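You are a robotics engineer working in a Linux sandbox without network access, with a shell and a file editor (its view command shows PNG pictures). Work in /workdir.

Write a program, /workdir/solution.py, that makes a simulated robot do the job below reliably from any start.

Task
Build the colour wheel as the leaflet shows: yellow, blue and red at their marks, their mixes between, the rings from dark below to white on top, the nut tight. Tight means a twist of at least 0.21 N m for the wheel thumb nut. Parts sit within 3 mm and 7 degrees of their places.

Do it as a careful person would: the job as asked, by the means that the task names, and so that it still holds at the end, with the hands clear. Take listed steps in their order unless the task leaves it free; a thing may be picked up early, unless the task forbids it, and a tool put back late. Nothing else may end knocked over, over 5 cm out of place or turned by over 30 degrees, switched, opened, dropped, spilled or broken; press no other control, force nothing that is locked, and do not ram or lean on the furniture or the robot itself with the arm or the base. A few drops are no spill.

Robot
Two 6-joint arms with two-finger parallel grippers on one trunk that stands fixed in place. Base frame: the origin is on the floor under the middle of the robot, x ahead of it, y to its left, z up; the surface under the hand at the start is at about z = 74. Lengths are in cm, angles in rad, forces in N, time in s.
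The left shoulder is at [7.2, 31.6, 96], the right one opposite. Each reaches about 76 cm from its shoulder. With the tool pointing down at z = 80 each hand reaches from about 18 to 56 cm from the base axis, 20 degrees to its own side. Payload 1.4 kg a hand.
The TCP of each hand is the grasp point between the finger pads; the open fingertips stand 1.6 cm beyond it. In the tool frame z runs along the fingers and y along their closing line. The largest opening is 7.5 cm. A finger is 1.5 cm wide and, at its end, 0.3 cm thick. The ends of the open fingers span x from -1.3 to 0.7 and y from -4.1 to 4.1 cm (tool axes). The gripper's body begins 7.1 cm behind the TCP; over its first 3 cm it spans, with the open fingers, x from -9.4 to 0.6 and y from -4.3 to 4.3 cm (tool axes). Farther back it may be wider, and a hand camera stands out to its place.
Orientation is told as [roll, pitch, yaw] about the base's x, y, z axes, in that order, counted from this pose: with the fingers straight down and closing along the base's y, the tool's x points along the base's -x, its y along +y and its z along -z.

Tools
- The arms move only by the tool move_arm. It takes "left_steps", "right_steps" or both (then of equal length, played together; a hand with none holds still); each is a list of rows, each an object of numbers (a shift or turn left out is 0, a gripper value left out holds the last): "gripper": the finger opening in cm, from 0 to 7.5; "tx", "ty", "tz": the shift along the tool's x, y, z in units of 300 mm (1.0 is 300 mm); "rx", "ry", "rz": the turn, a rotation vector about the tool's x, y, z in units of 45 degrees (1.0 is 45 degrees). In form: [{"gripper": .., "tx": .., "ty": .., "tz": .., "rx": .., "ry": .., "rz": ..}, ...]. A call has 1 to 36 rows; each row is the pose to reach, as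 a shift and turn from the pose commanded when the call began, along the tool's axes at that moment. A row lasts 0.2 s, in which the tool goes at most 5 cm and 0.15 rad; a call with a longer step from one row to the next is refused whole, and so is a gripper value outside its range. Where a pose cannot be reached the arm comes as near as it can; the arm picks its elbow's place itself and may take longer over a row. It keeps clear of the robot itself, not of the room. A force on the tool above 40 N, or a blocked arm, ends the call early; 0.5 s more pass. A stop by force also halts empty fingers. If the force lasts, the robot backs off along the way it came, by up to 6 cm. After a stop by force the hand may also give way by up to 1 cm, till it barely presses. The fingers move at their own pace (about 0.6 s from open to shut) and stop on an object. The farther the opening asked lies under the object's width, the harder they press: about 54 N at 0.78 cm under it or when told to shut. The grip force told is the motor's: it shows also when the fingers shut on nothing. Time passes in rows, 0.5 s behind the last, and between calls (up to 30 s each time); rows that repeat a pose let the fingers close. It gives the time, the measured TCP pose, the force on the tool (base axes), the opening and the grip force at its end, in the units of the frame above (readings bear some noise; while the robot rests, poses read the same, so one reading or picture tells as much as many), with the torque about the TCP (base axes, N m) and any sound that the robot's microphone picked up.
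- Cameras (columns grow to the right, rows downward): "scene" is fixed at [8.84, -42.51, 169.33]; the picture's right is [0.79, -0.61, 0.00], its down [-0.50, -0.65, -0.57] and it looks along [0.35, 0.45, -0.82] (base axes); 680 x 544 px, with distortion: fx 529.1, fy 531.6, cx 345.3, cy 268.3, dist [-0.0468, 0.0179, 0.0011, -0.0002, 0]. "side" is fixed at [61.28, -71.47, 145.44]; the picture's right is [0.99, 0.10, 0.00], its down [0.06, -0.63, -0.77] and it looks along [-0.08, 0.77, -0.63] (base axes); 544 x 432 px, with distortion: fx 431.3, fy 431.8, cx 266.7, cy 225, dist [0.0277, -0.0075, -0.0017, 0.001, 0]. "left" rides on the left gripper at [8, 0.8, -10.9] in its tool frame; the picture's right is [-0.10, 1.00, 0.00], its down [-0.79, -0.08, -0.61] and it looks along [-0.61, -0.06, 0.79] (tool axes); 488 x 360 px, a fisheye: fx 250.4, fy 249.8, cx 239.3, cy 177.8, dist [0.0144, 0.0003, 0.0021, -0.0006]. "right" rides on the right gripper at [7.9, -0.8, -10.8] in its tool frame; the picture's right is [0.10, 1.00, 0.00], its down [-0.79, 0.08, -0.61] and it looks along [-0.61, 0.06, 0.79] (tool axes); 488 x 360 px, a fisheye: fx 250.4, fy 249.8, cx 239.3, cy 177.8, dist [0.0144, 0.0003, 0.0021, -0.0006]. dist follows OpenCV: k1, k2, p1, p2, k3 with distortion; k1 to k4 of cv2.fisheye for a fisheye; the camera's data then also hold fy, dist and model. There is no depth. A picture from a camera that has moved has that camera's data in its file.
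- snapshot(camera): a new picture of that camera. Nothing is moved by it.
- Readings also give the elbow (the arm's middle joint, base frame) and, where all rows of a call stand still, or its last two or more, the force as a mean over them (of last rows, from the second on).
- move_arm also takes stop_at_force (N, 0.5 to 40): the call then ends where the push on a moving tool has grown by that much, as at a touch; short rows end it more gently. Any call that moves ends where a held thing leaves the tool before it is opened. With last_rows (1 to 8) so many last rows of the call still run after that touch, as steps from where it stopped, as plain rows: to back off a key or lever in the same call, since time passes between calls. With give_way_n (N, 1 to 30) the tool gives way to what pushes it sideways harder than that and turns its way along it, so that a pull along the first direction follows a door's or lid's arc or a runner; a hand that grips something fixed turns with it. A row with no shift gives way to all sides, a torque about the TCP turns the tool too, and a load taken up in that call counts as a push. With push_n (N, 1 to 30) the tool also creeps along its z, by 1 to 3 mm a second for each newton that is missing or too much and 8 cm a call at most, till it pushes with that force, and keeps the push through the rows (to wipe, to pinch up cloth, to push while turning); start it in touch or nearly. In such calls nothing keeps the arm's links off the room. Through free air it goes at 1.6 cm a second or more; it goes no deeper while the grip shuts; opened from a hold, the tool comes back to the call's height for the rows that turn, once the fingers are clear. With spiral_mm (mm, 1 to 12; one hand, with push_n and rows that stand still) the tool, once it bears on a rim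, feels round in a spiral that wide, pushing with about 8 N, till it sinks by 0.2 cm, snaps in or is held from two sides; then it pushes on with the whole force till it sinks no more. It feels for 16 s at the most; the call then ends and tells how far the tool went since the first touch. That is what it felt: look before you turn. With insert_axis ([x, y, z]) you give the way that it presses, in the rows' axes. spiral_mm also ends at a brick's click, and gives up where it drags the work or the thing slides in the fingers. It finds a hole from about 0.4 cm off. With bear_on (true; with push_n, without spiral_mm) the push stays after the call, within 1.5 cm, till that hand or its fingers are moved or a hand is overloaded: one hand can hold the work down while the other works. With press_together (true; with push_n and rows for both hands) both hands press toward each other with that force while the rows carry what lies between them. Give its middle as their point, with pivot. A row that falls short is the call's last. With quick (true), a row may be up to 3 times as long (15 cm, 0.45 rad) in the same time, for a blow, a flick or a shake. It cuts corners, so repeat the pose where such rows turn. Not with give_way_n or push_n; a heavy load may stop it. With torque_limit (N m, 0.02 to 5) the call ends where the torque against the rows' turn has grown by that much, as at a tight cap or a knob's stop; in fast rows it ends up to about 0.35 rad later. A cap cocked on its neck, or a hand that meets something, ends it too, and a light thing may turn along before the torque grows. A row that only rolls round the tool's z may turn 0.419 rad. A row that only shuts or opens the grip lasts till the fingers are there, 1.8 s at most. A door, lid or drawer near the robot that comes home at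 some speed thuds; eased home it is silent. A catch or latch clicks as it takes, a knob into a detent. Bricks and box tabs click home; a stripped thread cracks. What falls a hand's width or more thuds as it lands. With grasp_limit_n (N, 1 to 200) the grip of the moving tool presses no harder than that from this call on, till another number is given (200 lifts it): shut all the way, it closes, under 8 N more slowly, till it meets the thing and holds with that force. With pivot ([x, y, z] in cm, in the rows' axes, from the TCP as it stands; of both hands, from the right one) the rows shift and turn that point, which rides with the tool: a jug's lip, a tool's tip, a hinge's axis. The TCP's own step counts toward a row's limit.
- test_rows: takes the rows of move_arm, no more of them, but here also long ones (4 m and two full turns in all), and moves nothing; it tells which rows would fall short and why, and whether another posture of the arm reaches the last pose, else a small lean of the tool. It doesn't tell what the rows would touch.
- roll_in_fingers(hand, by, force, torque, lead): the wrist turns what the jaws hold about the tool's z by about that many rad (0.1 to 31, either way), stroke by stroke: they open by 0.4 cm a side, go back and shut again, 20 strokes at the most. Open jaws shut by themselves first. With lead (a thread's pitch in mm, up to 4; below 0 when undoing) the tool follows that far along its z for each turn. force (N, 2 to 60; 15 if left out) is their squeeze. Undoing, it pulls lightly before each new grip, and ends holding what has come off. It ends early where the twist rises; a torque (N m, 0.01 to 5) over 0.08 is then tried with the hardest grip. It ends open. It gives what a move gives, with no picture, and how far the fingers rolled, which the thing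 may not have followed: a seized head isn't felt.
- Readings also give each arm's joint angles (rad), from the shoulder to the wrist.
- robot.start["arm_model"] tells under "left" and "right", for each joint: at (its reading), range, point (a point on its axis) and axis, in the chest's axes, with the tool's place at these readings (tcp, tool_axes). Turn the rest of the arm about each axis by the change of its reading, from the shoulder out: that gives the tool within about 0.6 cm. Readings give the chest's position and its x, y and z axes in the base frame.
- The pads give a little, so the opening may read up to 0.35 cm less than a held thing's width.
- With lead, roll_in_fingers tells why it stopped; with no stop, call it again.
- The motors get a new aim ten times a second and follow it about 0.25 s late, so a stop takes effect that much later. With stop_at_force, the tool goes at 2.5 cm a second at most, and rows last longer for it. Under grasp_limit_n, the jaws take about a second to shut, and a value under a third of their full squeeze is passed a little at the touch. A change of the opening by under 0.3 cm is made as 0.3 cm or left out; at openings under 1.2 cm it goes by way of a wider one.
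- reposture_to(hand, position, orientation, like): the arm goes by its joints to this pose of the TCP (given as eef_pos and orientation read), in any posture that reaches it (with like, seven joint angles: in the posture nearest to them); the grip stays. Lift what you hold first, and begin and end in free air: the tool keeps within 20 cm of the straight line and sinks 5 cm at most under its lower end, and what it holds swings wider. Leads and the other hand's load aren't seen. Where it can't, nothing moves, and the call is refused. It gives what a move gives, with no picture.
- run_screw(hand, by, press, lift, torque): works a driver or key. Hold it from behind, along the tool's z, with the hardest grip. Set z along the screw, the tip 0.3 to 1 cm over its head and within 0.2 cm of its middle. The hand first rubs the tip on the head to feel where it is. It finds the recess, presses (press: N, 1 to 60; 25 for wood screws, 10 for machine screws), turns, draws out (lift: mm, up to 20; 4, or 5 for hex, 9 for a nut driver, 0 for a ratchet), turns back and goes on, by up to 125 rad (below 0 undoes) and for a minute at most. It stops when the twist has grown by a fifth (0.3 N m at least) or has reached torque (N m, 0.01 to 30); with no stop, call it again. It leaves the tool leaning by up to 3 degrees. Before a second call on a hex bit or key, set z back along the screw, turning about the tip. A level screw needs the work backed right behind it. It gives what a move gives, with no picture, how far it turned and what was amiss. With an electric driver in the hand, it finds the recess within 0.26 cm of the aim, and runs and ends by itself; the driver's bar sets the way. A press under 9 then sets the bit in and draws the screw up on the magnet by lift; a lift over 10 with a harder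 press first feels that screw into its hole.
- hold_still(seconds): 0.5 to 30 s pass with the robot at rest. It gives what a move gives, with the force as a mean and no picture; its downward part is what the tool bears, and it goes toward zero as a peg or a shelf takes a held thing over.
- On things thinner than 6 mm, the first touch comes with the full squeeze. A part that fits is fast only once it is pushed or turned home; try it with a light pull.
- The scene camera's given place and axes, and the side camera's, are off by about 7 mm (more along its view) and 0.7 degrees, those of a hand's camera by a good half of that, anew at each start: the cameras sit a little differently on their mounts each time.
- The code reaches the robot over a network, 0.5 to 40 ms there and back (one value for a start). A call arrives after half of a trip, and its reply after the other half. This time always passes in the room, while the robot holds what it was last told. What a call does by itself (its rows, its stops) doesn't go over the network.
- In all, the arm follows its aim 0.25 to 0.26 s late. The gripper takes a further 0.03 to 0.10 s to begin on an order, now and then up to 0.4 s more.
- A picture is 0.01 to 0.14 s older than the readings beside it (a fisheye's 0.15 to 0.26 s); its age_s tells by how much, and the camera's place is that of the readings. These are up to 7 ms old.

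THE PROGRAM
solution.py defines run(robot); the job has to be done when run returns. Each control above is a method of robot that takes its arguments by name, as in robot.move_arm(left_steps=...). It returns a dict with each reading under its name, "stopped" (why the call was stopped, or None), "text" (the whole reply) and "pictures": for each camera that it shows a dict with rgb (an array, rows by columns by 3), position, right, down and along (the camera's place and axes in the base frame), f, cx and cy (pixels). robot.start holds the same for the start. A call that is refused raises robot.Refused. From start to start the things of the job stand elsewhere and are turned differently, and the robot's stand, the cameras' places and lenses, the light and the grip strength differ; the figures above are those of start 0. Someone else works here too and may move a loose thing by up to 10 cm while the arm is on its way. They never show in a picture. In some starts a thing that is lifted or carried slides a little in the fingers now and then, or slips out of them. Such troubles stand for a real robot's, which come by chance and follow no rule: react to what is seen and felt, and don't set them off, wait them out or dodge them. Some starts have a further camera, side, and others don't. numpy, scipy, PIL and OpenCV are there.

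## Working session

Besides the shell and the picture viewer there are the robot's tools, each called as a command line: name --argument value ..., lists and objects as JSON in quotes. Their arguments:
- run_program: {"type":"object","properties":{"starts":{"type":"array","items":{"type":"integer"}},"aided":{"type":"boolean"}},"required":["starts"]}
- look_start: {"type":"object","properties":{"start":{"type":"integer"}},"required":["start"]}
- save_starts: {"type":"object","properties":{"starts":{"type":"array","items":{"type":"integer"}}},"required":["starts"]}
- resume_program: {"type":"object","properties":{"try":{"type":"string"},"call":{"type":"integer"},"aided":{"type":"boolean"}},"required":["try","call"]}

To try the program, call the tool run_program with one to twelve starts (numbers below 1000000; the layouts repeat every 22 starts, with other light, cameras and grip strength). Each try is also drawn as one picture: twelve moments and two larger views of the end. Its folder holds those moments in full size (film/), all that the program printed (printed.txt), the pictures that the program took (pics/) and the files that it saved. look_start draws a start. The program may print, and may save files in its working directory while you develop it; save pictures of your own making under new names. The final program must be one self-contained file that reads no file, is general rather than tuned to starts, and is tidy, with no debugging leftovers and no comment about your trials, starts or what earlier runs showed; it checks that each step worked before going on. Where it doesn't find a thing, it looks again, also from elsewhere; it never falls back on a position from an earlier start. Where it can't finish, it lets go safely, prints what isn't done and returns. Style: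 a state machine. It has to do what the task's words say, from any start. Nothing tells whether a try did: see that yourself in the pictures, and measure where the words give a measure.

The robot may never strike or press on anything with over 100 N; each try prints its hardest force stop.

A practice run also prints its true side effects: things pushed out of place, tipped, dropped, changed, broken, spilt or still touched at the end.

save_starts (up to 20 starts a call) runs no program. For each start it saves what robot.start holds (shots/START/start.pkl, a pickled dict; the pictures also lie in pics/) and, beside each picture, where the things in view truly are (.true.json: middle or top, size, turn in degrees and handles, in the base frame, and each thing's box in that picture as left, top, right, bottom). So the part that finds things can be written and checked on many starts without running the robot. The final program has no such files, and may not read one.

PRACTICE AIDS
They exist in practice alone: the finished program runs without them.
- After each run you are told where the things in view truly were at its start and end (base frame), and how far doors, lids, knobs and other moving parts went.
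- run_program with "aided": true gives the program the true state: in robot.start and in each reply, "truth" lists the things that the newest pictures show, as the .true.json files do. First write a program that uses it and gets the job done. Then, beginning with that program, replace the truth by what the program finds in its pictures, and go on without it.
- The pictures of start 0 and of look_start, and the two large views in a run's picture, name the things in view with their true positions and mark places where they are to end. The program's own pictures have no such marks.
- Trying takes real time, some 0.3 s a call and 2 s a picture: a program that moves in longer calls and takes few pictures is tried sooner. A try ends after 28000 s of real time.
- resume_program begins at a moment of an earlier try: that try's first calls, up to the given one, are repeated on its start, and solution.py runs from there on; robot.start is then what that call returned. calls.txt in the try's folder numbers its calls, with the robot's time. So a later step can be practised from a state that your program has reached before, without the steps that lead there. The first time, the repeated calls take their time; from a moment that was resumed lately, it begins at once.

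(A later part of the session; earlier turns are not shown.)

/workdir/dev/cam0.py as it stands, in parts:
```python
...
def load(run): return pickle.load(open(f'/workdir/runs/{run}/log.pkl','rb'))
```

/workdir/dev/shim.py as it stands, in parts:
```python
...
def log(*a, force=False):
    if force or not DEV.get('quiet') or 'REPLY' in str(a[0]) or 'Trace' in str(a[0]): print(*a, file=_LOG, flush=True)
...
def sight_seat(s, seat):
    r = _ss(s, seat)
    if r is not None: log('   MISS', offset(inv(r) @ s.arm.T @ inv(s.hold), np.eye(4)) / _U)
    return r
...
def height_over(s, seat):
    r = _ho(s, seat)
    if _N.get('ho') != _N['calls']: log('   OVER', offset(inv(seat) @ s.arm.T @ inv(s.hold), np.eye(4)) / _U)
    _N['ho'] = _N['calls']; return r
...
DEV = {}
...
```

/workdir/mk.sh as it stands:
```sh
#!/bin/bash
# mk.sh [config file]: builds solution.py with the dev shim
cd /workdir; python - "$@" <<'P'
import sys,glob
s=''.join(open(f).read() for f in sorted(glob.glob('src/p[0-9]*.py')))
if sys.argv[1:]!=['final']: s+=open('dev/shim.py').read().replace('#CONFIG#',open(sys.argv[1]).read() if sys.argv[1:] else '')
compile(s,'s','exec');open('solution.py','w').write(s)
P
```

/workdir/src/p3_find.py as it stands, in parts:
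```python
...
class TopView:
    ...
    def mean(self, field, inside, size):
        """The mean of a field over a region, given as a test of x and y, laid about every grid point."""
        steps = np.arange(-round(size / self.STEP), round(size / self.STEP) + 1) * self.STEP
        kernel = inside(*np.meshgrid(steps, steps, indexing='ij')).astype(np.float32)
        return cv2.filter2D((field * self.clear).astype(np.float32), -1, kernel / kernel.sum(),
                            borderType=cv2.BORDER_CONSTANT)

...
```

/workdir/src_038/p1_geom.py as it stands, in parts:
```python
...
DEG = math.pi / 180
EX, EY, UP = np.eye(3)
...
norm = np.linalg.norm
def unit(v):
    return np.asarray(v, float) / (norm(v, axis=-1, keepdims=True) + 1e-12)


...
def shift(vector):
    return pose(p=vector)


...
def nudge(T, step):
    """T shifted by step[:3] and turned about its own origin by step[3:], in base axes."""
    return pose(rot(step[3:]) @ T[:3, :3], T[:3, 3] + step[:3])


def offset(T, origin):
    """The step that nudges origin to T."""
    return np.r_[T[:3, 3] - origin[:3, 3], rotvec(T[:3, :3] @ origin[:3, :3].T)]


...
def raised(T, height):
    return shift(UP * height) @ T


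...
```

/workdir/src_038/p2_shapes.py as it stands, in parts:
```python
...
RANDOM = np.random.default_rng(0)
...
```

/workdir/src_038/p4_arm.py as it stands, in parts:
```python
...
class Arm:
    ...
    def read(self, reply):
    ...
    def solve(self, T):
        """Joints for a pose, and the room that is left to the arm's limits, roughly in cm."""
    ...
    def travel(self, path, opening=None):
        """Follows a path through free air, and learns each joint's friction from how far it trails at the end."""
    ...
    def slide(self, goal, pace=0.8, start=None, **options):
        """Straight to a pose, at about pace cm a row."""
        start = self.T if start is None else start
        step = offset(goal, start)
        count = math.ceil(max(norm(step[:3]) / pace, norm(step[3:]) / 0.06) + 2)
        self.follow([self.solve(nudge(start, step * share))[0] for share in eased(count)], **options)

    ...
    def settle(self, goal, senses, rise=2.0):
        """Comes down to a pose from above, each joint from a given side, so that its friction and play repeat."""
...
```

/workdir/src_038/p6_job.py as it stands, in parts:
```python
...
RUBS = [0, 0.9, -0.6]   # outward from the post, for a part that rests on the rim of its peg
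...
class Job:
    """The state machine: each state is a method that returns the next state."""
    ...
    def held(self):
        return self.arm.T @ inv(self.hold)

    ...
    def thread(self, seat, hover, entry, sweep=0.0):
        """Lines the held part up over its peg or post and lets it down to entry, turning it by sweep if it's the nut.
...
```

```bash
cd /workdir && a=$(grep -n "^S inspect yellow" runs/040_start5/log.txt | head -1 | cut -d: -f1); b=$(grep -n "^S inspect violet" runs/040_start5/log.txt | head -1 | cut -d: -f1); sed -n "$a,${b}p" runs/040_start5/log.txt | cut -c1-150 | grep -E "^S (pick|fit|regr|set)|MISS|OVER|wheel" | head -120
```

```text
S pick yellow c135 t340 a1 left cost5.1 lean0 finalTrue op7.1 directTrue at[53.27 35.28 76.1 ] tilt0
S fit_block yellow c141 t353 a1 
   #53 wheel 0.75/214 [-0.33 -0.01  0.2   0.25  0.28 -0.08] 
   MISS [ 0.26 -0.05  1.85 -0.07 -0.05  0.28]
   OVER [-0.06  0.43  1.36  0.53  0.64  0.16]
   OVER [-0.07  0.42  1.27  0.46  0.64  0.31]
   OVER [ 0.36  0.19  1.34  0.33  0.95 -0.53]
   OVER [ 0.33  0.14  1.48 -1.05 -1.92  0.58]
   #55 wheel 0.77/217 [-0.02 -0.01  0.15  0.17  0.34 -0.03] 
   MISS [ 0.05  0.    2.19 -0.08 -0.21 -0.19]
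   OVER [-0.04  0.33  1.53 -0.09 -0.05  0.19]
   OVER [-0.12  0.35  1.38 -0.06  0.18  0.21]
   OVER [ 0.08  0.17  1.39  0.03  1.33 -0.64]
   OVER [-0.01  0.33  1.37 -0.82 -0.87  0.66]
   #57 wheel 0.78/220 [-0.02 -0.04  0.2   0.18  0.33  0.04] 
   MISS [ 0.02  0.08  2.42 -0.38  0.09  0.35]
   OVER [ 0.07 -0.22  1.4   0.09 -0.19 -0.  ]
   OVER [ 0.04 -0.24  1.35  0.01 -0.09  0.07]
   OVER [ 0.15 -0.3   1.4   0.06  1.12 -0.93]
   OVER [ 0.02 -0.25  1.4  -0.69 -1.11 -0.02]
   #59 wheel 0.79/225 [ 0.07  0.03  0.19  0.18  0.19 -0.11] 
   MISS [ 0.04 -0.09  2.32  0.15 -0.39 -0.27]
   OVER [-0.4   0.43  1.41  0.38  0.9   0.37]
   OVER [-0.4   0.4   1.39  0.24  0.84  0.52]
   OVER [-0.17  0.24  1.37  0.75  2.05 -0.4 ]
   OVER [-0.28  0.2   1.33 -0.57 -0.67  0.91]
   #61 wheel 0.78/219 [-0.03 -0.04  0.21  0.17  0.24  0.  ] 
   MISS [0.06 0.   2.22 0.15 0.06 0.32]
   OVER [ 0.08 -0.01  0.83 -0.31  0.43  0.05]
   #63 wheel 0.68/242 [ 0.03 -0.05  0.19  0.07  0.3   0.02] 
S pick orange c181 t466 a1 right cost5.8 lean40 finalTrue op6.4 directFalse at[ 67.79 -27.81  76.1 ] tilt0
S set_down orange c188 t481 a1 
   OVER [-0.66 -0.2  -0.05 -0.08  1.68 -0.39]
S pick orange c197 t505 a2 left cost0.6 lean10 finalTrue op6.4 directTrue at[24.71 -0.23 74.9 ] tilt0
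S fit_block orange c205 t529 a2 
   #73 wheel 0.80/247 [ 0.04 -0.07  0.2  -0.09 -0.04 -0.06] 
   MISS [0.09 0.01 2.2  1.38 0.18 0.16]
   OVER [ 0.2   0.4   1.32  1.1  -0.34  0.1 ]
   OVER [ 0.12  0.38  1.3   1.05 -0.38  0.15]
   OVER [ 0.18  0.34  1.32  0.82  0.79 -0.37]
   OVER [ 0.13  0.33  1.36  0.8  -1.19  0.23]
   #75 wheel 0.79/246 [-0.06  0.07  0.13  0.07  0.01 -0.03] 
   MISS [-0.04 -0.04  2.22  0.07 -0.03 -0.32]
   OVER [ 0.1  -0.25  1.43  0.16  0.2   0.31]
   OVER [ 0.04 -0.19  1.38  0.29  0.08  0.27]
   OVER [ 0.09 -0.22  1.34  0.24  0.42 -0.09]
   OVER [ 0.05 -0.24  1.39  0.27 -0.69  0.31]
   #77 wheel 0.78/244 [-0.02 -0.02  0.1   0.13  0.02 -0.04] 
   MISS [ 0.02 -0.09  2.18  0.11  0.07 -0.01]
   OVER [0.08 0.49 1.43 0.35 0.26 0.19]
   OVER [0.13 0.44 1.43 0.26 0.11 0.24]
   OVER [ 0.1   0.47  1.34  0.29  0.68 -0.29]
   OVER [ 0.08  0.5   1.39  0.43 -0.33  0.44]
   #79 wheel 0.77/238 [-0.01 -0.03  0.15  0.02  0.04 -0.03] 
   MISS [ 0.01  0.22  2.09  0.07 -0.11 -0.14]
   OVER [ 0.23  0.12  1.33  0.17  0.3  -0.12]
   OVER [0.26 0.12 1.33 0.18 0.2  0.1 ]
   OVER [ 0.6  -0.13  1.29 -0.09  0.58 -0.15]
   OVER [ 0.45 -0.18  1.34 -0.06 -0.61  0.21]
   #81 wheel 0.79/245 [ 0.08 -0.02  0.17  0.08 -0.1   0.02] 
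   MISS [-0.   -0.05  2.26 -0.06  0.29  0.12]
   OVER [-0.33  0.02  1.32 -0.03  0.1   0.14]
   OVER [-0.32  0.02  1.32 -0.03  0.08  0.24]
   OVER [-0.33  0.06  1.32 -0.09  1.33 -0.6 ]
   OVER [-0.36  0.06  1.28  0.11 -0.67  0.03]
   #83 wheel 0.79/250 [-0.01  0.08  0.14  0.07  0.01  0.08] 
   MISS [-0.    0.04  2.17 -0.22  0.3  -0.1 ]
   OVER [-0.13 -0.54  1.43 -0.04 -0.1  -0.12]
   OVER [-0.09 -0.5   1.35  0.09 -0.22 -0.05]
   OVER [ 0.1  -0.62  1.29  0.09 -0.01 -0.14]
   OVER [ 0.12 -0.62  1.41 -0.07 -1.33  0.12]
   #85 wheel 0.78/242 [ 0.01 -0.05  0.15  0.04 -0.07 -0.07] 
   MISS [-0.16 -0.09  2.15 -0.67 -0.03 -0.23]
   OVER [ 0.11  0.52  1.34  0.5  -0.22  0.12]
   OVER [ 0.08  0.5   1.38  0.38 -0.14  0.13]
   OVER [ 0.14  0.48  1.29  0.26  0.74 -0.22]
   OVER [ 0.1   0.46  1.36  0.3  -0.97  0.44]
   #87 wheel 0.79/248 [-0.    0.01  0.18 -0.01 -0.03  0.06] 
   MISS [0.07 0.1  2.17 0.03 0.23 0.17]
S regrasp orange c257 t664 a2 
S set_down orange c257 t664 a3 
   OVER [ 0.05 -0.08  0.14 -0.33 -0.    0.53]
S pick orange c267 t695 a4 left cost0.6 lean20 finalTrue op6.4 directTrue at[25.19 -4.14 74.9 ] tilt0
S fit_block orange c274 t717 a4 
   #93 wheel 0.78/236 [-0.04 -0.02  0.14 -0.01  0.04 -0.06] 
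   MISS [0.14 0.13 2.08 0.98 0.17 0.04]
   OVER [-0.01 -0.06  0.78  0.28 -0.09 -0.14]
   #95 wheel 0.66/254 [ 0.15 -0.09  0.11 -0.13 -0.21  0.1 ] 
```

```bash
cd /workdir && cat > dev/t65.py <<'P'
import sys,pickle,glob,re,numpy as np
exec(''.join(open(f).read() for f in sorted(glob.glob('/workdir/src/p[0-9]*.py'))))
np.set_printoptions(precision=2,suppress=True,linewidth=200)
rows=[]
for run in sorted(sum((glob.glob('/workdir/runs/'+g) for g in sys.argv[1:]),[])):
    d=pickle.load(open(run+'/rec.pkl','rb')); cm={c['call']:c for c in d['cmd']}
    L=open(run+'/log.txt').read().split('\n'); st=''
    for i,l in enumerate(L):
        if l.startswith('S '): st=l.split()[1]; nm=l.split()[2]
        if st=='fit_block' and l.startswith('   MISS') and i+2<len(L) and L[i+2].startswith('   OVER'):
            c=int(re.match(r'\s+c(\d+)',L[i+1]).group(1)); low=cm[c]; hov=cm.get(c-2)
            over=np.array(re.findall(r'-?\d+\.\d*',L[i+2]),float)
            def err(c):
                s=np.sign(c['path'][-1]-c['path'][-8]); return (c['q']-c['path'][-1])*s*1000, abs(c['path'][-1]-c['path'][-8])*1000
            if hov: rows.append((run[-11:],nm,over,*err(low),*err(hov)))
for name,f in (('free',lambda o:o[2]<1.0),('peg',lambda o:1.0<=o[2]<1.52),('top',lambda o:o[2]>=1.52)):
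    R=[r for r in rows if f(r[2])]
    print(name,len(R),'|y|',np.mean([abs(r[2][1]) for r in R]).round(2))
    print('  low err mean',np.mean([r[3] for r in R],0),'sd',np.std([r[3] for r in R],0))
    print('  hov err mean',np.mean([r[5] for r in R],0),'sd',np.std([r[5] for r in R],0))
    print('  diff    mean',np.mean([r[3]-r[5] for r in R],0),'sd',np.std([r[3]-r[5] for r in R],0))
for r in rows:
    if 'start5' in r[0] and r[1] in('orange','yellow'): print(r[0],r[1],r[2][:3],'low',r[3].round(),'hov',r[5].round(),'run',r[4].round())
P
python dev/t65.py '038_*' '040_*'
```

```text
free 93 |y| 0.08
  low err mean [ 1.29 -0.21 -1.15 -0.86  0.98  1.45] sd [2.03 4.39 5.74 5.77 3.21 2.98]
  hov err mean [ 0.47 -0.61 -0.3   0.15  0.1   1.44] sd [2.06 4.17 5.1  4.53 2.78 3.22]
  diff    mean [ 0.82  0.4  -0.85 -1.02  0.87  0.01] sd [2.31 3.5  6.34 5.7  3.83 3.54]
peg 59 |y| 0.13
  low err mean [  0.19  -6.4   -7.9  -14.96   1.01   1.78] sd [ 2.93  6.08  8.87 11.03  5.54  3.11]
  hov err mean [ 0.57 -1.14  0.31  0.   -0.17  1.56] sd [2.19 4.55 7.19 6.17 2.78 2.69]
  diff    mean [ -0.38  -5.27  -8.2  -14.97   1.18   0.22] sd [ 3.47  4.69  9.44 11.6   6.05  3.18]
top 58 |y| 0.19
  low err mean [  0.51 -12.57 -14.13 -26.92   0.35   2.08] sd [2.97 5.79 6.59 6.48 4.87 5.36]
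  hov err mean [ 1.   -0.14 -0.7  -0.65 -0.82  0.71] sd [2.04 4.5  6.51 5.14 2.71 2.81]
  diff    mean [ -0.48 -12.43 -13.43 -26.27   1.17   1.38] sd [3.43 5.3  8.62 6.88 5.32 5.42]
/040_start5 yellow [-0.06  0.43  1.36] low [ -4.  16. -46. -49.  -4.   1.] hov [  2.  12. -15.  -9.   0.   4.] run [22. 22. 61. 70. 22. 22.]
/040_start5 yellow [-0.04  0.33  1.53] low [ -0.  -6.  -4. -11.   1.   2.] hov [ 1.  9. -5.  1. -0. -0.] run [22. 22. 60. 70. 22. 22.]
/040_start5 yellow [ 0.07 -0.22  1.4 ] low [ -1.  -3. -14. -16.   0.   5.] hov [-1.  1. -1. -1.  3.  5.] run [22. 22. 63. 71. 22. 22.]
/040_start5 yellow [-0.4   0.43  1.41] low [ -6.  -3. -22. -34.  -0.  -1.] hov [ 1. -6.  7.  9. -0. -1.] run [22. 22. 56. 68. 22. 22.]
/040_start5 yellow [ 0.08 -0.01  0.83] low [ 1.  0. -5. -4.  5.  5.] hov [  2.   5. -15.  -6.  -2.   6.] run [22. 22. 63. 71. 22. 22.]
/040_start5 orange [0.2  0.4  1.32] low [ -5.  -4. -18. -39.   5.   1.] hov [-3. -1. -5. -3. -3.  3.] run [22. 28. 32. 60. 22. 22.]
/040_start5 orange [ 0.1  -0.25  1.43] low [ -5.  -7. -15. -22.  -1.   3.] hov [-1. -2.  0.  2.  1.  1.] run [22. 28. 32. 60. 22. 22.]
/040_start5 orange [0.08 0.49 1.43] low [ -4.  -7. -14. -26.  -0.   2.] hov [  0.   4. -10.  -4.   4.   2.] run [22. 29. 31. 60. 22. 22.]
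/040_start5 orange [0.23 0.12 1.33] low [ -2. -11.  -1. -16.  -2.  -2.] hov [-0. -2.  4.  1.  3.  1.] run [22. 28. 32. 60. 22. 22.]
/040_start5 orange [-0.33  0.02  1.32] low [  0. -10.  -6. -13.   3.   6.] hov [-0. -1. -2. -1.  4.  3.] run [22. 28. 32. 60. 22. 22.]
/040_start5 orange [-0.13 -0.54  1.43] low [ -1. -13.  -2.  -9.  -0.   3.] hov [-4. -6. 10.  9. -2.  1.] run [22. 27. 33. 60. 22. 22.]
/040_start5 orange [0.11 0.52 1.34] low [ -0.  -6. -15. -24.   4.   2.] hov [ 1. -5.  4.  4. -1.  1.] run [22. 28. 32. 60. 22. 22.]
/040_start5 orange [-0.01 -0.06  0.78] low [ -2.   5.  -8. -10.   0.  -4.] hov [-3. -1.  2. -2. -1. -2.] run [22. 35. 28. 63. 22. 22.]
040_start50 yellow [-0.04 -0.11  1.44] low [  1. -11. -14. -19.  -1.   3.] hov [  0. -12.  11.  11.   3.   6.] run [22. 22. 41. 61. 22. 22.]
040_start50 orange [-0.1  -0.07  0.82] low [ 2.  0. -6. -1.  4.  1.] hov [-1. -2. -4. -1.  3.  5.] run [22. 34. 28. 62. 22. 22.]
```

```bash
cd /workdir && cat > dev/t66.py <<'P'
import sys,glob,re,numpy as np,collections
res=collections.defaultdict(list)
for run in sorted(sum((glob.glob('/workdir/runs/'+g) for g in sys.argv[1:]),[])):
    L=open(run+'/log.txt').read().split('\n'); st=''; seqs=[]
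    for i,l in enumerate(L):
        if l.startswith('S '):
            if st=='fit_block':
                for k,s in enumerate(seqs): res[k].append((s[-1][2]<0.97,s[0][2]<0.97,s[0][0],s[0][1],nm))
            st=l.split()[1]; nm=l.split()[2]; seqs=[]
        if st=='fit_block' and l.startswith('   OVER'):
            o=np.array(re.findall(r'-?\d+\.\d*',l),float)
            if L[i-2].startswith('   MISS'): seqs.append([])
            if seqs: seqs[-1].append(o)
for k,v in res.items(): print(k,len(v),'in',np.mean([x[0] for x in v]).round(2),'at once',np.mean([x[1] for x in v]).round(2))
A=sum(res.values(),[])
for lo,hi in ((0,.05),(.05,.1),(.1,.15),(.15,.2),(.2,.3),(.3,1)):
    v=[x for x in A if lo<=abs(x[3])<hi]; print('|y|',lo,hi,len(v),np.mean([x[0] for x in v]).round(2),np.mean([x[1] for x in v]).round(2))
for lo,hi in ((-1,-.3),(-.3,-.2),(-.2,-.1),(-.1,0),(0,.1),(.1,.2),(.2,.3),(.3,1)):
    v=[x for x in A if lo<=x[2]<hi and abs(x[3])<.15]; print('x',lo,hi,len(v),np.mean([x[0] for x in v]).round(2),np.mean([x[1] for x in v]).round(2))
P
python dev/t66.py '030_*' '038_*' '040_*'; grep -n "PEG_\|SLOT\|hole" src/p2_shapes.py | head -20; grep -n "^S fit_block teal" runs/040_start5/log.txt; cat dev/c32.py
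```

```text
0 223 in 0.83 at once 0.48
1 35 in 0.54 at once 0.46
2 16 in 0.0 at once 0.0
3 16 in 0.19 at once 0.0
4 13 in 0.23 at once 0.08
5 10 in 0.4 at once 0.3
6 6 in 0.0 at once 0.0
|y| 0 0.05 106 0.8 0.51
|y| 0.05 0.1 80 0.82 0.52
|y| 0.1 0.15 41 0.68 0.41
|y| 0.15 0.2 27 0.67 0.37
|y| 0.2 0.3 30 0.4 0.07
|y| 0.3 1 35 0.11 0.09
x -1 -0.3 6 0.17 0.0
x -0.3 -0.2 9 0.67 0.0
x -0.2 -0.1 9 0.56 0.0
x -0.1 0 55 0.78 0.45
x 0 0.1 104 0.9 0.67
x 0.1 0.2 31 0.87 0.55
x 0.2 0.3 10 0.2 0.1
x 0.3 1 3 0.33 0.0
126:DISC_RADIUS, INNER_RADIUS, PEG_RADIUS, PEG_HEIGHT, POST_HEIGHT = 13.0, 6.23, 8.25, 1.35, 9.5
142:            outline, hole = circle(self.width / 2, 24), circle(0.45 if name == 'nut' else 0.55, 12)
150:            hole = oblong(2.0 - half, 0.86, 0.46)
153:        self.corners, self.hole = extrude(outline, -top, top), hole.mean(0)
155:        self.shape = self.body + Shape([loop(hole, top, 0.3, DARK), loop(hole, -top, 0.3, DARK, -1)])
171:        peg = prism(oblong(PEG_RADIUS, 0.8, 0.4), 0, 1.2, 0.5, 'peg', BORDER, top=False)
291:        steps = RANDOM.multivariate_normal(mean, covariance, tries * (3 if index == 0 else 1), method='cholesky')
571:S fit_block teal c375 t990 a2 
692:S fit_block teal c441 t1161 a4 
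813:S fit_block teal c507 t1332 a6 
def _test(s):
    R = tool_axes(heading(s.wheel[:3,3]-s.arms[1].shoulder), 37 * DEG)
    grip = pose(R, UP * 4.0 - R @ [-0.3, 0, 0.4]); arm = s.arms[1]
    s.travel(arm, shift(s.wheel[:3, 3] + 7 * UP) @ grip, 7.5)
    aimed = shift(s.sight_wheel(arm.look(), 0.5)[:3, 3]) @ grip
    arm.slide(aimed); arm.grip(0)
    def rep():
        T = s.sight_wheel(arm.look(), 1.0); log('WHEEL', T[:3,3], 'yaw %.1f' % (heading(T[:3,0])/DEG), 'up', T[:3,2]/DEG, 'F', arm.reply['right_ft_force'])
    for f, h in ((3, 0.5), (3, 1.0), (3, 1.5), (3, 2.0), (3, 2.5)):
        arm.slide(raised(aimed, h), force=f * UP); rep()
    way = np.array([-10.5, 0, 0])
    arm.slide(shift(way) @ raised(aimed, 2.5), force=3 * UP); s.wheel = shift(way) @ s.wheel; rep()
    arm.slide(shift(way) @ aimed); rep()
    arm.grip(7.5); arm.slide(raised(arm.T, 8)); rep()
    raise KeyboardInterrupt
Job.test = _test
DEV.update(resume=[('030_start7',59),('030_start9',59),('030_start15',58),('030_start16',59)], state='test')
```

```bash
cd /workdir && cat > dev/c41.py <<'P'
def _thread(self, seat, hover, entry, mode):
    arm = self.arm
    aimed = self.wheel @ raised(seat, hover) @ self.hold
    self.travel(arm, raised(aimed, 2.5))
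    senses, drifts = arm.senses(aimed), []
    for _ in range(10):
        arm.settle(aimed, senses)
        seen = self.sight_seat(seat)
        miss = offset(seen @ shift(UP * hover) @ self.hold, arm.T)
        aimed = nudge(aimed, miss)
        if arm.solve(aimed)[1] < -0.7 or len(drifts) == 7:
            break
        if norm(miss[:3]) > 0.6 or norm(miss[3:]) > 3 * DEG:
            continue
        hop = (RANDOM.normal(0, 0.04 * len(drifts), 3) - sum(drifts) / (len(drifts) + 1)) * [1, 1, 0]
        lowered = shift(hop) @ raised(aimed, entry - hover)
        arm.settle(lowered, senses)
        drifts.append((self.held() - seen)[:3, 3] - hop)
        if mode == 1:
            for rub in RUBS:
                if self.height_over(seen) > entry + 0.12:
                    arm.slide(shift(rub * seen[:3, 0]) @ lowered, pace=0.25, force=-2.5 * UP, rest=2)
        else:
            for rub in (0, 1.0, 1.0):
                if self.height_over(seen) > entry + 0.12:
                    way = unit((seen - self.held())[:3, 3] * [1, 1, 0] + 0.1 * seen[:3, 0])
                    arm.slide(shift(rub * way) @ lowered, pace=0.25, force=-2.0 * UP, rest=2)
        if self.height_over(seen) < entry + 0.12:
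            return seen
        arm.slide(raised(arm.T, 2))
    return None
def _test(s):
    for k in range(DEV['n']):
        mode = k % 3; log('TRIAL', mode)
        seat = s.thread(s.part.seat, 2.2, 0.85) if mode == 0 else _thread(s, s.part.seat, 2.2, 0.85, mode)
        log('RESULT', mode, seat is not None)
        s.arm.slide(raised(s.arm.T, 3))
        s.travel(s.arm, shift(np.r_[RANDOM.uniform(-6, 2, 1), RANDOM.uniform(-6, 6, 1), 6]) @ s.arm.T)
    raise KeyboardInterrupt
Job.test = _test
DEV.update(resume=[('040_start5',205),('040_start5',375),('038_start17',307),('040_start50',281)], state='test', n=24)
P
cat > dev/t67.py <<'P'
import sys,glob,collections
tot=collections.defaultdict(list)
for run in sorted(sum((glob.glob('/workdir/runs/'+g) for g in sys.argv[1:]),[])):
    L=open(run+'/log.txt').read().split('\n'); r=collections.defaultdict(list)
    for i,l in enumerate(L):
        if l.startswith('TRIAL'): n=0
        if l.startswith('   OVER') and L[i-2].startswith('   MISS'): n+=1
        if l.startswith('RESULT'): r[l.split()[1]].append(n if 'True' in l else 9); tot[l.split()[1]].append(r[l.split()[1]][-1])
    print(run[-12:],dict(r),[l[:120] for l in L if 'REPLY' in l or 'Error' in l])
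print({k:round(sum(v)/len(v),2) for k,v in tot.items()})
P
./mk.sh dev/c41.py
```

```text
(no output)
```

resume_program --try "040_start5" --call 205

```text
start 5: the program ran to its end; ended at 1020 s after 171 calls; force stops 0; side effects: hue orange is still touched; picture: runs/041_start5/film.png
truly, at the start (base frame, cm): wheel base middle [54.0, 6.0, 80.8], turned -90.0 degrees; yellow colour block middle [53.5, 34.6, 76.1], turned -130.0 degrees; lime colour block middle [43.5, -38.0, 75.8], turned -127.0 degrees; green colour block middle [39.6, 27.5, 76.1], turned -105.0 degrees; teal colour block middle [47.9, -12.1, 76.1], turned 71.0 degrees; blue colour block middle [52.6, 45.4, 76.1], turned -5.0 degrees; indigo colour block middle [35.2, -30.8, 74.9], turned -139.0 degrees; violet colour block middle [72.2, 40.7, 75.9], turned -155.0 degrees; magenta colour block middle [69.4, -18.4, 76.1], turned 74.0 degrees; red colour block middle [34.3, -19.9, 74.9], turned -114.0 degrees; vermilion colour block middle [70.8, 23.2, 76.1], turned 101.0 degrees; orange colour block middle [68.1, -28.2, 76.1], turned -152.0 degrees; amber colour block middle [43.1, 50.0, 75.7], turned -100.0 degrees; black tone ring middle [62.0, -14.0, 76.0], turned -90.0 degrees; umber tone ring middle [53.0, 26.0, 76.0], turned -90.0 degrees; ochre tone ring middle [52.3, -34.4, 76.0], turned 171.0 degrees
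truly, at the end (base frame, cm): wheel base middle [44.7, 5.9, 80.8], turned -88.0 degrees; yellow colour block middle [53.5, 6.2, 77.9], turned -88.0 degrees; lime colour block middle [43.4, -38.1, 75.8], turned -125.0 degrees; green colour block middle [39.4, 27.5, 76.1], turned -105.0 degrees; teal colour block middle [47.7, -12.1, 76.1], turned 71.0 degrees; blue colour block middle [40.5, -1.9, 77.9], turned 153.0 degrees; indigo colour block middle [35.2, -30.8, 74.9], turned -139.0 degrees; violet colour block middle [72.0, 40.7, 75.9], turned -155.0 degrees; magenta colour block middle [69.2, -18.4, 76.1], turned 74.0 degrees; red colour block middle [40.0, 13.5, 77.9], turned 32.0 degrees; vermilion colour block middle [70.5, 23.2, 76.1], turned 101.0 degrees; orange colour block middle [42.6, 19.0, 88.0], turned -27.0 degrees; amber colour block middle [43.0, 50.2, 75.7], turned -104.0 degrees; black tone ring middle [61.8, -14.0, 76.0], turned -90.0 degrees; umber tone ring middle [52.8, 26.0, 76.0], turned -90.0 degrees; ochre tone ring middle [52.1, -34.4, 76.0], turned 171.0 degrees
```

```bash
cd /workdir; python dev/t67.py '041_*'; head -3 runs/041_*/log.txt
```

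```text
s/041_start5 {'0': [1, 1, 1, 1, 1, 1, 1, 1], '1': [1, 1, 1, 1, 2, 2, 1, 1], '2': [1, 1, 1, 1, 1, 1, 1, 1]} []
{'0': 1.0, '1': 1.25, '2': 1.0}
RESUME ('040_start5', 205)
TRIAL 0
  c206 l n27 at [48.37 14.1  83.54] miss [ 0.02 -0.11 -0.06  0.17 -0.07  0.1 ] op4.54 tw-0.03
```

```bash
cd /workdir && head -40 runs/041_start5/log.txt | cut -c1-160; a=$(grep -n "^S fit_block orange c205" runs/040_start5/log.txt | cut -d: -f1); sed -n "$((a-9)),+32p" runs/040_start5/log.txt | cut -c1-160
```

```text
RESUME ('040_start5', 205)
TRIAL 0
  c206 l n27 at [48.37 14.1  83.54] miss [ 0.02 -0.11 -0.06  0.17 -0.07  0.1 ] op4.54 tw-0.03
  c207 l n11 at [48.48 14.24 81.18] miss [ 0.13  0.03  0.08 -0.19  0.07  0.3 ] op4.54 tw-0.05
   #0 orange 0.87/51 [ 0.01 -0.02 -0.03  0.02  1.46  0.15] 
   #1 wheel 0.79/248 [ 0.   -0.06  0.15 -0.05  0.01 -0.04] 
   MISS [ 0.11 -0.05  2.15  1.45  0.16  0.19]
  c209 l n11 at [48.35 14.24 79.82] miss [ 0.13  0.09  0.03  0.4  -0.13  0.31] op4.54 tw0.02
   OVER [ 0.07  0.03  0.8   0.11 -0.62  0.02]
RESULT 0 True
  c210 l n6 at [48.18 14.3  82.02] miss [-0.18  0.06 -0.8   0.37  0.94  0.01] op4.54 tw-0.03
  c211 l n5 at [44.89 15.58 87.37] miss [-0.21  0.17 -0.65  0.32  0.82  0.05] op4.54 tw-0.01
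TRIAL 1
  c212 l n5 at [48.38 13.95 83.65] miss [ 0.03 -0.22  0.08 -0.13 -0.14  0.07] op4.54 tw0.03
  c213 l n11 at [48.47 14.25 81.15] miss [ 0.12  0.08  0.07 -0.04 -0.1   0.15] op4.54 tw-0.02
   #2 orange 0.85/50 [ 0.02 -0.01 -0.04  0.19  0.25  0.14] 
   #3 wheel 0.76/237 [-0.    0.05  0.18  0.01  0.01 -0.02] 
   MISS [ 0.08 -0.06  2.13  0.12  0.16  0.  ]
  c215 l n11 at [48.37 14.18 79.94] miss [ 0.11  0.04  0.15 -0.03 -0.31 -0.04] op4.54 tw-0.03
   OVER [-0.03 -0.01  0.93 -0.18 -0.12 -0.2 ]
RESULT 1 True
  c216 l n6 at [48.18 14.38 82.21] miss [-0.19  0.2  -0.73  0.5   0.89  0.16] op4.54 tw-0.02
  c217 l n5 at [48.89 18.59 87.73] miss [-0.12 -0.   -0.48  0.07  1.22 -0.2 ] op4.54 tw0.04
TRIAL 2
  c218 l n5 at [48.59 14.31 83.56] miss [ 0.22  0.1   0.03  0.17 -0.2   0.12] op4.54 tw0.00
  c219 l n11 at [48.5  14.22 81.12] miss [ 0.12  0.01  0.08 -0.31 -0.27  0.18] op4.54 tw-0.02
   #4 orange 0.85/50 [-0.01 -0.01  0.01  0.11 -0.08  0.05] 
   #5 wheel 0.79/244 [-0.   -0.02  0.16 -0.06  0.01  0.02] 
   MISS [ 0.08 -0.12  2.12 -0.44  0.18  0.08]
  c221 l n11 at [48.35 14.3  79.82] miss [ 0.11  0.11  0.06 -0.1  -0.11  0.07] op4.54 tw-0.01
   OVER [ 0.09  0.06  0.83  0.24 -0.11 -0.1 ]
RESULT 2 True
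  c222 l n6 at [48.15 14.4  82.19] miss [-0.21  0.1  -0.63  0.51  1.07  0.04] op4.50 tw0.00
  c223 l n13 at [47.07  9.64 88.32] miss [ 0.18 -0.14  0.13 -0.3  -0.44 -0.01] op4.50 tw-0.01
TRIAL 0
  c224 l n14 at [48.36 14.17 83.53] miss [-0.01 -0.03 -0.01 -0.03 -0.22  0.41] op4.50 tw-0.07
  c225 l n11 at [48.44 14.27 81.25] miss [ 0.07  0.07  0.2  -0.18  0.1   0.22] op4.50 tw-0.03
   #6 orange 0.88/49 [ 0.01 -0.    0.14  0.05 -0.83  0.01] 
   #7 wheel 0.79/248 [ 0.03  0.    0.24  0.01 -0.07 -0.07] 
   MISS [ 0.07 -0.01  2.01 -0.77  0.28  0.26]
S pick orange c197 t505 a2 left cost0.6 lean10 finalTrue op6.4 directTrue at[24.71 -0.23 74.9 ] tilt0
  c198 r n26 at [ 22.82 -51.2   99.54] miss [-0.18 -0.2  -0.46  0.18  1.22  0.11] op7.49 tw-0.03
  c200 l n31 at [24.63 -0.17 79.85] miss [-0.05 -0.07 -0.1   0.19 -0.04  0.05] op6.41 tw-0.01
   #70 orange 0.98/73 [-0.14 -0.09  0.16  0.15 -0.62  0.43] 
  c202 l n11 at [24.62 -0.11 76.16] miss [ 0.08  0.08 -0.14  0.18  0.08  0.2 ] op6.41 tw-0.05
  c203 grip (0, 200) op4.54 52.3
  c204 l n6 at [24.53  0.12 78.71] miss [-0.12  0.21 -0.39  0.67  0.42  0.22] op4.54 tw0.02
   #71 orange 0.93/52 [-0.04  0.    0.01  0.03 -0.76  0.33] 
S carry orange c205 t529 a2 
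S fit_block orange c205 t529 a2 
  c206 l n27 at [48.4  14.03 83.66] miss [ 0.05 -0.17  0.06 -0.04 -0.18  0.22] op4.54 tw-0.01
  c207 l n11 at [48.46 14.25 81.25] miss [ 0.11  0.04  0.14 -0.24 -0.05  0.3 ] op4.54 tw-0.01
   #72 orange 0.85/51 [ 0.01 -0.03 -0.04  0.08  1.46  0.18] 
   #73 wheel 0.80/247 [ 0.04 -0.07  0.2  -0.09 -0.04 -0.06] 
   MISS [0.09 0.01 2.2  1.38 0.18 0.16]
  c209 l n11 at [48.16 14.52 80.37] miss [-0.13  0.39  0.62  0.59  0.75  0.4 ] op4.54 tw-0.02
   OVER [ 0.2   0.4   1.32  1.1  -0.34  0.1 ]
  c210 l n5 at [48.14 14.44 80.35] miss [-0.15  0.31  0.6   0.6   0.69  0.45] F [-0.  -0.  -2.5] op4.54 tw-0.03
   OVER [ 0.12  0.38  1.3   1.05 -0.38  0.15]
  c211 l n6 at [48.21 14.5  80.37] miss [-0.51 -0.42  0.62 -0.54  1.06 -0.08] F [-0.  -0.  -2.5] op4.54 tw0.05
   OVER [ 0.18  0.34  1.32  0.82  0.79 -0.37]
  c212 l n7 at [48.18 14.42 80.41] miss [0.18 0.81 0.65 1.18 0.08 0.52] F [-0.  -0.  -2.5] op4.54 tw-0.04
   OVER [ 0.13  0.33  1.36  0.8  -1.19  0.23]
  c213 l n5 at [47.93 14.59 81.51] miss [-0.25  0.18 -0.89  0.45  1.18  0.28] op4.54 tw-0.02
  c214 l n11 at [48.38 14.17 81.2 ] miss [ 0.09  0.04  0.1  -0.02 -0.23  0.13] op4.54 tw-0.04
   #74 orange 0.86/50 [ 0.02 -0.   -0.02  0.17  0.24  0.16] 
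   #75 wheel 0.79/246 [-0.06  0.07  0.13  0.07  0.01 -0.03] 
   MISS [-0.04 -0.04  2.22  0.07 -0.03 -0.32]
  c216 l n11 at [48.64 14.19 80.41] miss [ 0.15  0.13  0.68 -0.12  0.    0.44] op4.54 tw0.01
   OVER [ 0.1  -0.25  1.43  0.16  0.2   0.31]
  c217 l n5 at [48.56 14.17 80.36] miss [0.06 0.1  0.64 0.05 0.06 0.4 ] F [-0.  -0.  -2.5] op4.54 tw-0.03
   OVER [ 0.04 -0.19  1.38  0.29  0.08  0.27]
  c218 l n7 at [48.61 14.2  80.32] miss [-0.32 -0.65  0.59 -0.27  0.18  0.04] F [-0.  -0.  -2.5] op4.54 tw0.05
```

```bash
cd /workdir && sed -i 's| - sum(drifts) / (len(drifts) + 1)) \*|) *|; s/n=24/n=21/' dev/c41.py && grep -n "hop =" dev/c41.py && ./mk.sh dev/c41.py; a=$(grep -n "^S fit_block teal c375" runs/040_start5/log.txt | cut -d: -f1); sed -n "$((a-10)),+330p" runs/040_start5/log.txt | cut -c1-160 | grep -E -A2 "^S pick|MISS" | grep -E "^S|MISS|OVER" | head -70
```

```text
15:        hop = (RANDOM.normal(0, 0.04 * len(drifts), 3)) * [1, 1, 0]
S pick teal c369 t976 a2 right cost0.8 lean15 finalTrue op5.7 directTrue at[ 42.56 -16.22  76.1 ] tilt0
   MISS [0.07 0.24 2.18 0.55 0.02 0.12]
   OVER [-0.04 -0.04  1.58 -0.1   0.23 -0.03]
   MISS [ 0.03 -0.02  2.14 -0.06  0.04  0.07]
   OVER [-0.11  0.08  1.47 -0.08 -0.11  0.18]
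   MISS [-0.08 -0.02  2.29 -2.22  0.21  0.16]
   OVER [ 0.23 -0.36  1.6  -0.49 -0.06 -0.12]
   MISS [ 0.06 -0.05  2.19 -0.46  0.01 -0.14]
   OVER [-0.36  0.03  1.74 -0.04  0.21  0.25]
   MISS [-0.1  -0.01  2.15 -0.19  0.41  0.07]
   OVER [ 0.2   0.04  1.71  0.1  -0.38  0.28]
   MISS [ 0.02 -0.01  2.21 -0.45  0.07 -0.06]
   OVER [-0.02  0.33  1.66 -0.09 -0.13  0.22]
   MISS [ 0.05 -0.01  2.33  0.17  0.03  0.08]
   OVER [ 0.11 -0.68  1.7  -0.33 -0.63  0.14]
   MISS [ 0.06 -0.11  1.95 -0.26 -0.29  0.06]
S regrasp teal c427 t1131 a2 
S choose teal c427 t1131 a2 
S pick teal c435 t1150 a4 right cost0.6 lean15 finalTrue op5.7 directTrue at[ 42.39 -16.28  76.1 ] tilt0
   MISS [-0.    0.04  2.2  -0.26 -0.16  0.36]
   OVER [-0.08 -0.05  1.84  0.15  0.14 -0.1 ]
   MISS [-0.09 -0.08  2.2  -0.14  0.37  0.27]
   OVER [-0.06  0.23  1.7  -0.   -0.42  0.15]
   MISS [ 0.07  0.02  2.1   0.24 -0.46 -0.33]
   OVER [-0.05 -0.28  1.75 -0.16  0.41  0.37]
   MISS [-0.01 -0.03  2.23 -0.4   0.62 -0.01]
   OVER [-0.39  0.04  1.83  0.22 -0.22  0.69]
   MISS [-0.01  0.04  2.11 -0.15 -0.14 -0.  ]
   OVER [ 0.22 -0.08  1.83 -0.29  0.28  0.23]
   MISS [-0.06 -0.03  2.2   0.42  0.28  0.17]
   OVER [ 0.05  0.42  1.82 -0.    0.02  0.17]
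   MISS [ 0.15 -0.04  2.11 -0.2  -0.17  0.18]
   OVER [-0.18 -0.33  1.84  0.53  0.06 -0.13]
   MISS [-0.08  0.    2.46 -0.41  0.38 -0.1 ]
S regrasp teal c493 t1302 a4 
S choose teal c493 t1302 a4 
S pick teal c501 t1320 a6 right cost1.1 lean30 finalTrue op5.7 directTrue at[ 42.45 -16.12  76.1 ] tilt0
   MISS [-0.07 -0.02  2.18 -0.49  0.12  0.28]
   OVER [-0.09 -0.11  1.88  0.51 -0.42  0.26]
   MISS [ 0.08 -0.06  2.28 -1.26 -0.09  0.11]
   OVER [-0.35  0.54  1.81  0.86  0.66  0.06]
   MISS [-0.01 -0.03  2.16 -0.38  0.33  0.11]
   OVER [-0.05 -0.09  1.87  0.62 -0.04 -0.05]
   MISS [-0.05 -0.14  1.84 -0.98  0.05 -0.41]
   OVER [-0.3   0.02  1.39  0.87 -0.51  0.02]
   MISS [-0.05 -0.04  2.17 -1.88  0.2  -0.08]
   OVER [ 0.05 -0.06  1.18  0.12  0.05  0.21]
S pick lime c547 t1435 a1 right cost1.5 lean25 finalTrue op5.7 directTrue at[ 43.23 -37.87  75.72] tilt15
```

resume_program --try "040_start5" --call 375

```text
start 5: the program ran to its end; ended at 1905 s after 322 calls; force stops 0; side effects: hue teal is still touched; picture: runs/042_start5/film.png
truly, at the start (base frame, cm): wheel base middle [54.0, 6.0, 80.8], turned -90.0 degrees; yellow colour block middle [53.5, 34.6, 76.1], turned -130.0 degrees; lime colour block middle [43.5, -38.0, 75.8], turned -127.0 degrees; green colour block middle [39.6, 27.5, 76.1], turned -105.0 degrees; teal colour block middle [47.9, -12.1, 76.1], turned 71.0 degrees; blue colour block middle [52.6, 45.4, 76.1], turned -5.0 degrees; indigo colour block middle [35.2, -30.8, 74.9], turned -139.0 degrees; violet colour block middle [72.2, 40.7, 75.9], turned -155.0 degrees; magenta colour block middle [69.4, -18.4, 76.1], turned 74.0 degrees; red colour block middle [34.3, -19.9, 74.9], turned -114.0 degrees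; vermilion colour block middle [70.8, 23.2, 76.1], turned 101.0 degrees; orange colour block middle [68.1, -28.2, 76.1], turned -152.0 degrees; amber colour block middle [43.1, 50.0, 75.7], turned -100.0 degrees; black tone ring middle [62.0, -14.0, 76.0], turned -90.0 degrees; umber tone ring middle [53.0, 26.0, 76.0], turned -90.0 degrees; ochre tone ring middle [52.3, -34.4, 76.0], turned 171.0 degrees
truly, at the end (base frame, cm): wheel base middle [44.8, 5.9, 80.8], turned -88.0 degrees; yellow colour block middle [53.7, 6.2, 77.9], turned -88.0 degrees; lime colour block middle [43.4, -38.3, 75.8], turned -125.0 degrees; green colour block middle [49.9, -0.5, 79.0], turned -155.0 degrees; teal colour block middle [42.9, -4.1, 88.0], turned 180.0 degrees; blue colour block middle [40.7, -1.9, 77.9], turned 151.0 degrees; indigo colour block middle [37.9, 1.6, 77.9], turned 122.0 degrees; violet colour block middle [36.3, 5.6, 77.9], turned 92.0 degrees; magenta colour block middle [69.3, -18.4, 76.1], turned 74.0 degrees; red colour block middle [40.1, 13.4, 77.9], turned 33.0 degrees; vermilion colour block middle [70.5, 23.2, 76.1], turned 101.0 degrees; orange colour block middle [48.5, 13.6, 78.9], turned -28.0 degrees; amber colour block middle [43.0, 50.4, 75.6], turned -106.0 degrees; black tone ring middle [61.8, -14.0, 76.0], turned -90.0 degrees; umber tone ring middle [52.8, 26.0, 76.0], turned -90.0 degrees; ochre tone ring middle [52.1, -34.4, 76.0], turned 171.0 degrees
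```

```bash
cd /workdir; python dev/t67.py '042_*'; head -3 runs/042_*/log.txt
```

```text
s/042_start5 {'0': [2, 1, 1, 1, 1, 1, 2], '1': [6, 1, 1, 1, 1, 9, 9], '2': [3, 1, 1, 1, 1, 3, 3]} []
{'0': 1.29, '1': 4.0, '2': 1.86}
RESUME ('040_start5', 375)
TRIAL 0
  c376 r n17 at [44.44 -1.68 83.76] miss [ 0.1  -0.03  0.07  0.2   0.04 -0.17] op3.82 tw0.04
```

```bash
cd /workdir && cat > dev/c43.py <<'P'
def _thread(self, seat, hover, entry, mode):
    arm = self.arm
    aimed = self.wheel @ raised(seat, hover) @ self.hold
    self.travel(arm, raised(aimed, 2.5))
    senses, n = arm.senses(aimed), 0
    for tries in range(6):
        arm.settle(aimed, senses)
        seen = self.sight_seat(seat)
        miss = offset(seen @ shift(UP * hover) @ self.hold, arm.T)
        aimed = nudge(aimed, miss)
        if arm.solve(aimed)[1] < -0.7 or n == 3:
            break
        if norm(miss[:3]) > 0.6 or norm(miss[3:]) > 3 * DEG:
            continue
        n += 1
        hop = RANDOM.normal(0, 0.03 * tries, 3) * [1, 1, 0] + (0, 0.3, 0.5)[mode] * seen[:3, 0]
        lowered = shift(hop) @ raised(aimed, entry - hover)
        arm.settle(lowered, senses)
        for rub in (0, 1.0, 1.6):
            if self.height_over(seen) > entry + 0.12:
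                way = unit((seen - self.held())[:3, 3] * [1, 1, 0] + 0.1 * seen[:3, 0])
                arm.slide(shift(rub * way) @ lowered, pace=0.25, force=-2.0 * UP, rest=2)
        if self.height_over(seen) < entry + 0.12:
            return seen
        arm.slide(raised(arm.T, 2))
    return None
def _test(s):
    for k in range(DEV['n']):
        mode = k % 3; log('TRIAL', mode)
        seat = _thread(s, s.part.seat, 2.2, 0.85, mode)
        log('RESULT', mode, seat is not None)
        s.arm.slide(raised(s.arm.T, 3))
        s.travel(s.arm, shift(np.r_[RANDOM.uniform(-6, 2, 1), RANDOM.uniform(-6, 6, 1), 6]) @ s.arm.T)
    raise KeyboardInterrupt
Job.test = _test
DEV.update(resume=[('038_start17',307),('040_start50',281)], state='test', n=18)
P
./mk.sh dev/c43.py
```

```text
(no output)
```

resume_program --try "040_start50" --call 281

```text
start 50: the program ran to its end; ended at 1225 s after 179 calls; force stops 0; side effects: hue teal is still touched; picture: runs/043_start50/film.png
truly, at the start (base frame, cm): wheel base middle [54.0, 6.0, 80.8], turned -90.0 degrees; yellow colour block middle [36.3, 23.1, 74.9], turned 83.0 degrees; lime colour block middle [46.3, -30.9, 76.1], turned 5.0 degrees; green colour block middle [44.3, 26.1, 76.1], turned -56.0 degrees; teal colour block middle [54.3, -12.1, 76.1], turned 96.0 degrees; blue colour block middle [54.1, 38.1, 76.1], turned -171.0 degrees; indigo colour block middle [43.7, -40.6, 74.9], turned -15.0 degrees; violet colour block middle [72.7, 42.9, 75.8], turned -176.0 degrees; magenta colour block middle [60.9, -39.2, 75.6], turned -141.0 degrees; red colour block middle [35.8, -19.6, 74.9], turned 58.0 degrees; vermilion colour block middle [72.4, 35.2, 75.8], turned -113.0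 degrees; orange colour block middle [72.6, -15.5, 75.8], turned 70.0 degrees; amber colour block middle [39.9, 41.4, 76.1], turned -168.0 degrees; black tone ring middle [62.0, -14.0, 76.0], turned -90.0 degrees; umber tone ring middle [53.0, 26.0, 76.0], turned -90.0 degrees; ochre tone ring middle [53.3, -34.4, 76.0], turned -75.0 degrees
truly, at the end (base frame, cm): wheel base middle [44.8, 6.1, 80.8], turned -89.0 degrees; yellow colour block middle [53.7, 6.2, 77.9], turned -89.0 degrees; lime colour block middle [46.0, -30.8, 76.1], turned 5.0 degrees; green colour block middle [49.2, -1.2, 77.9], turned -150.0 degrees; teal colour block middle [42.9, -2.5, 87.1], turned 180.0 degrees; blue colour block middle [40.5, -1.6, 77.9], turned 151.0 degrees; indigo colour block middle [37.8, 2.0, 77.9], turned 121.0 degrees; violet colour block middle [36.3, 6.0, 77.9], turned 90.0 degrees; magenta colour block middle [60.7, -39.4, 75.5], turned -138.0 degrees; red colour block middle [40.3, 13.7, 77.9], turned 30.0 degrees; vermilion colour block middle [72.3, 35.2, 75.8], turned -114.0 degrees; orange colour block middle [49.0, 13.5, 77.9], turned -29.0 degrees; amber colour block middle [39.6, 41.5, 76.1], turned -168.0 degrees; black tone ring middle [61.7, -14.0, 76.0], turned -90.0 degrees; umber tone ring middle [52.7, 26.0, 76.0], turned -90.0 degrees; ochre tone ring middle [53.0, -34.4, 76.0], turned -75.0 degrees
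```

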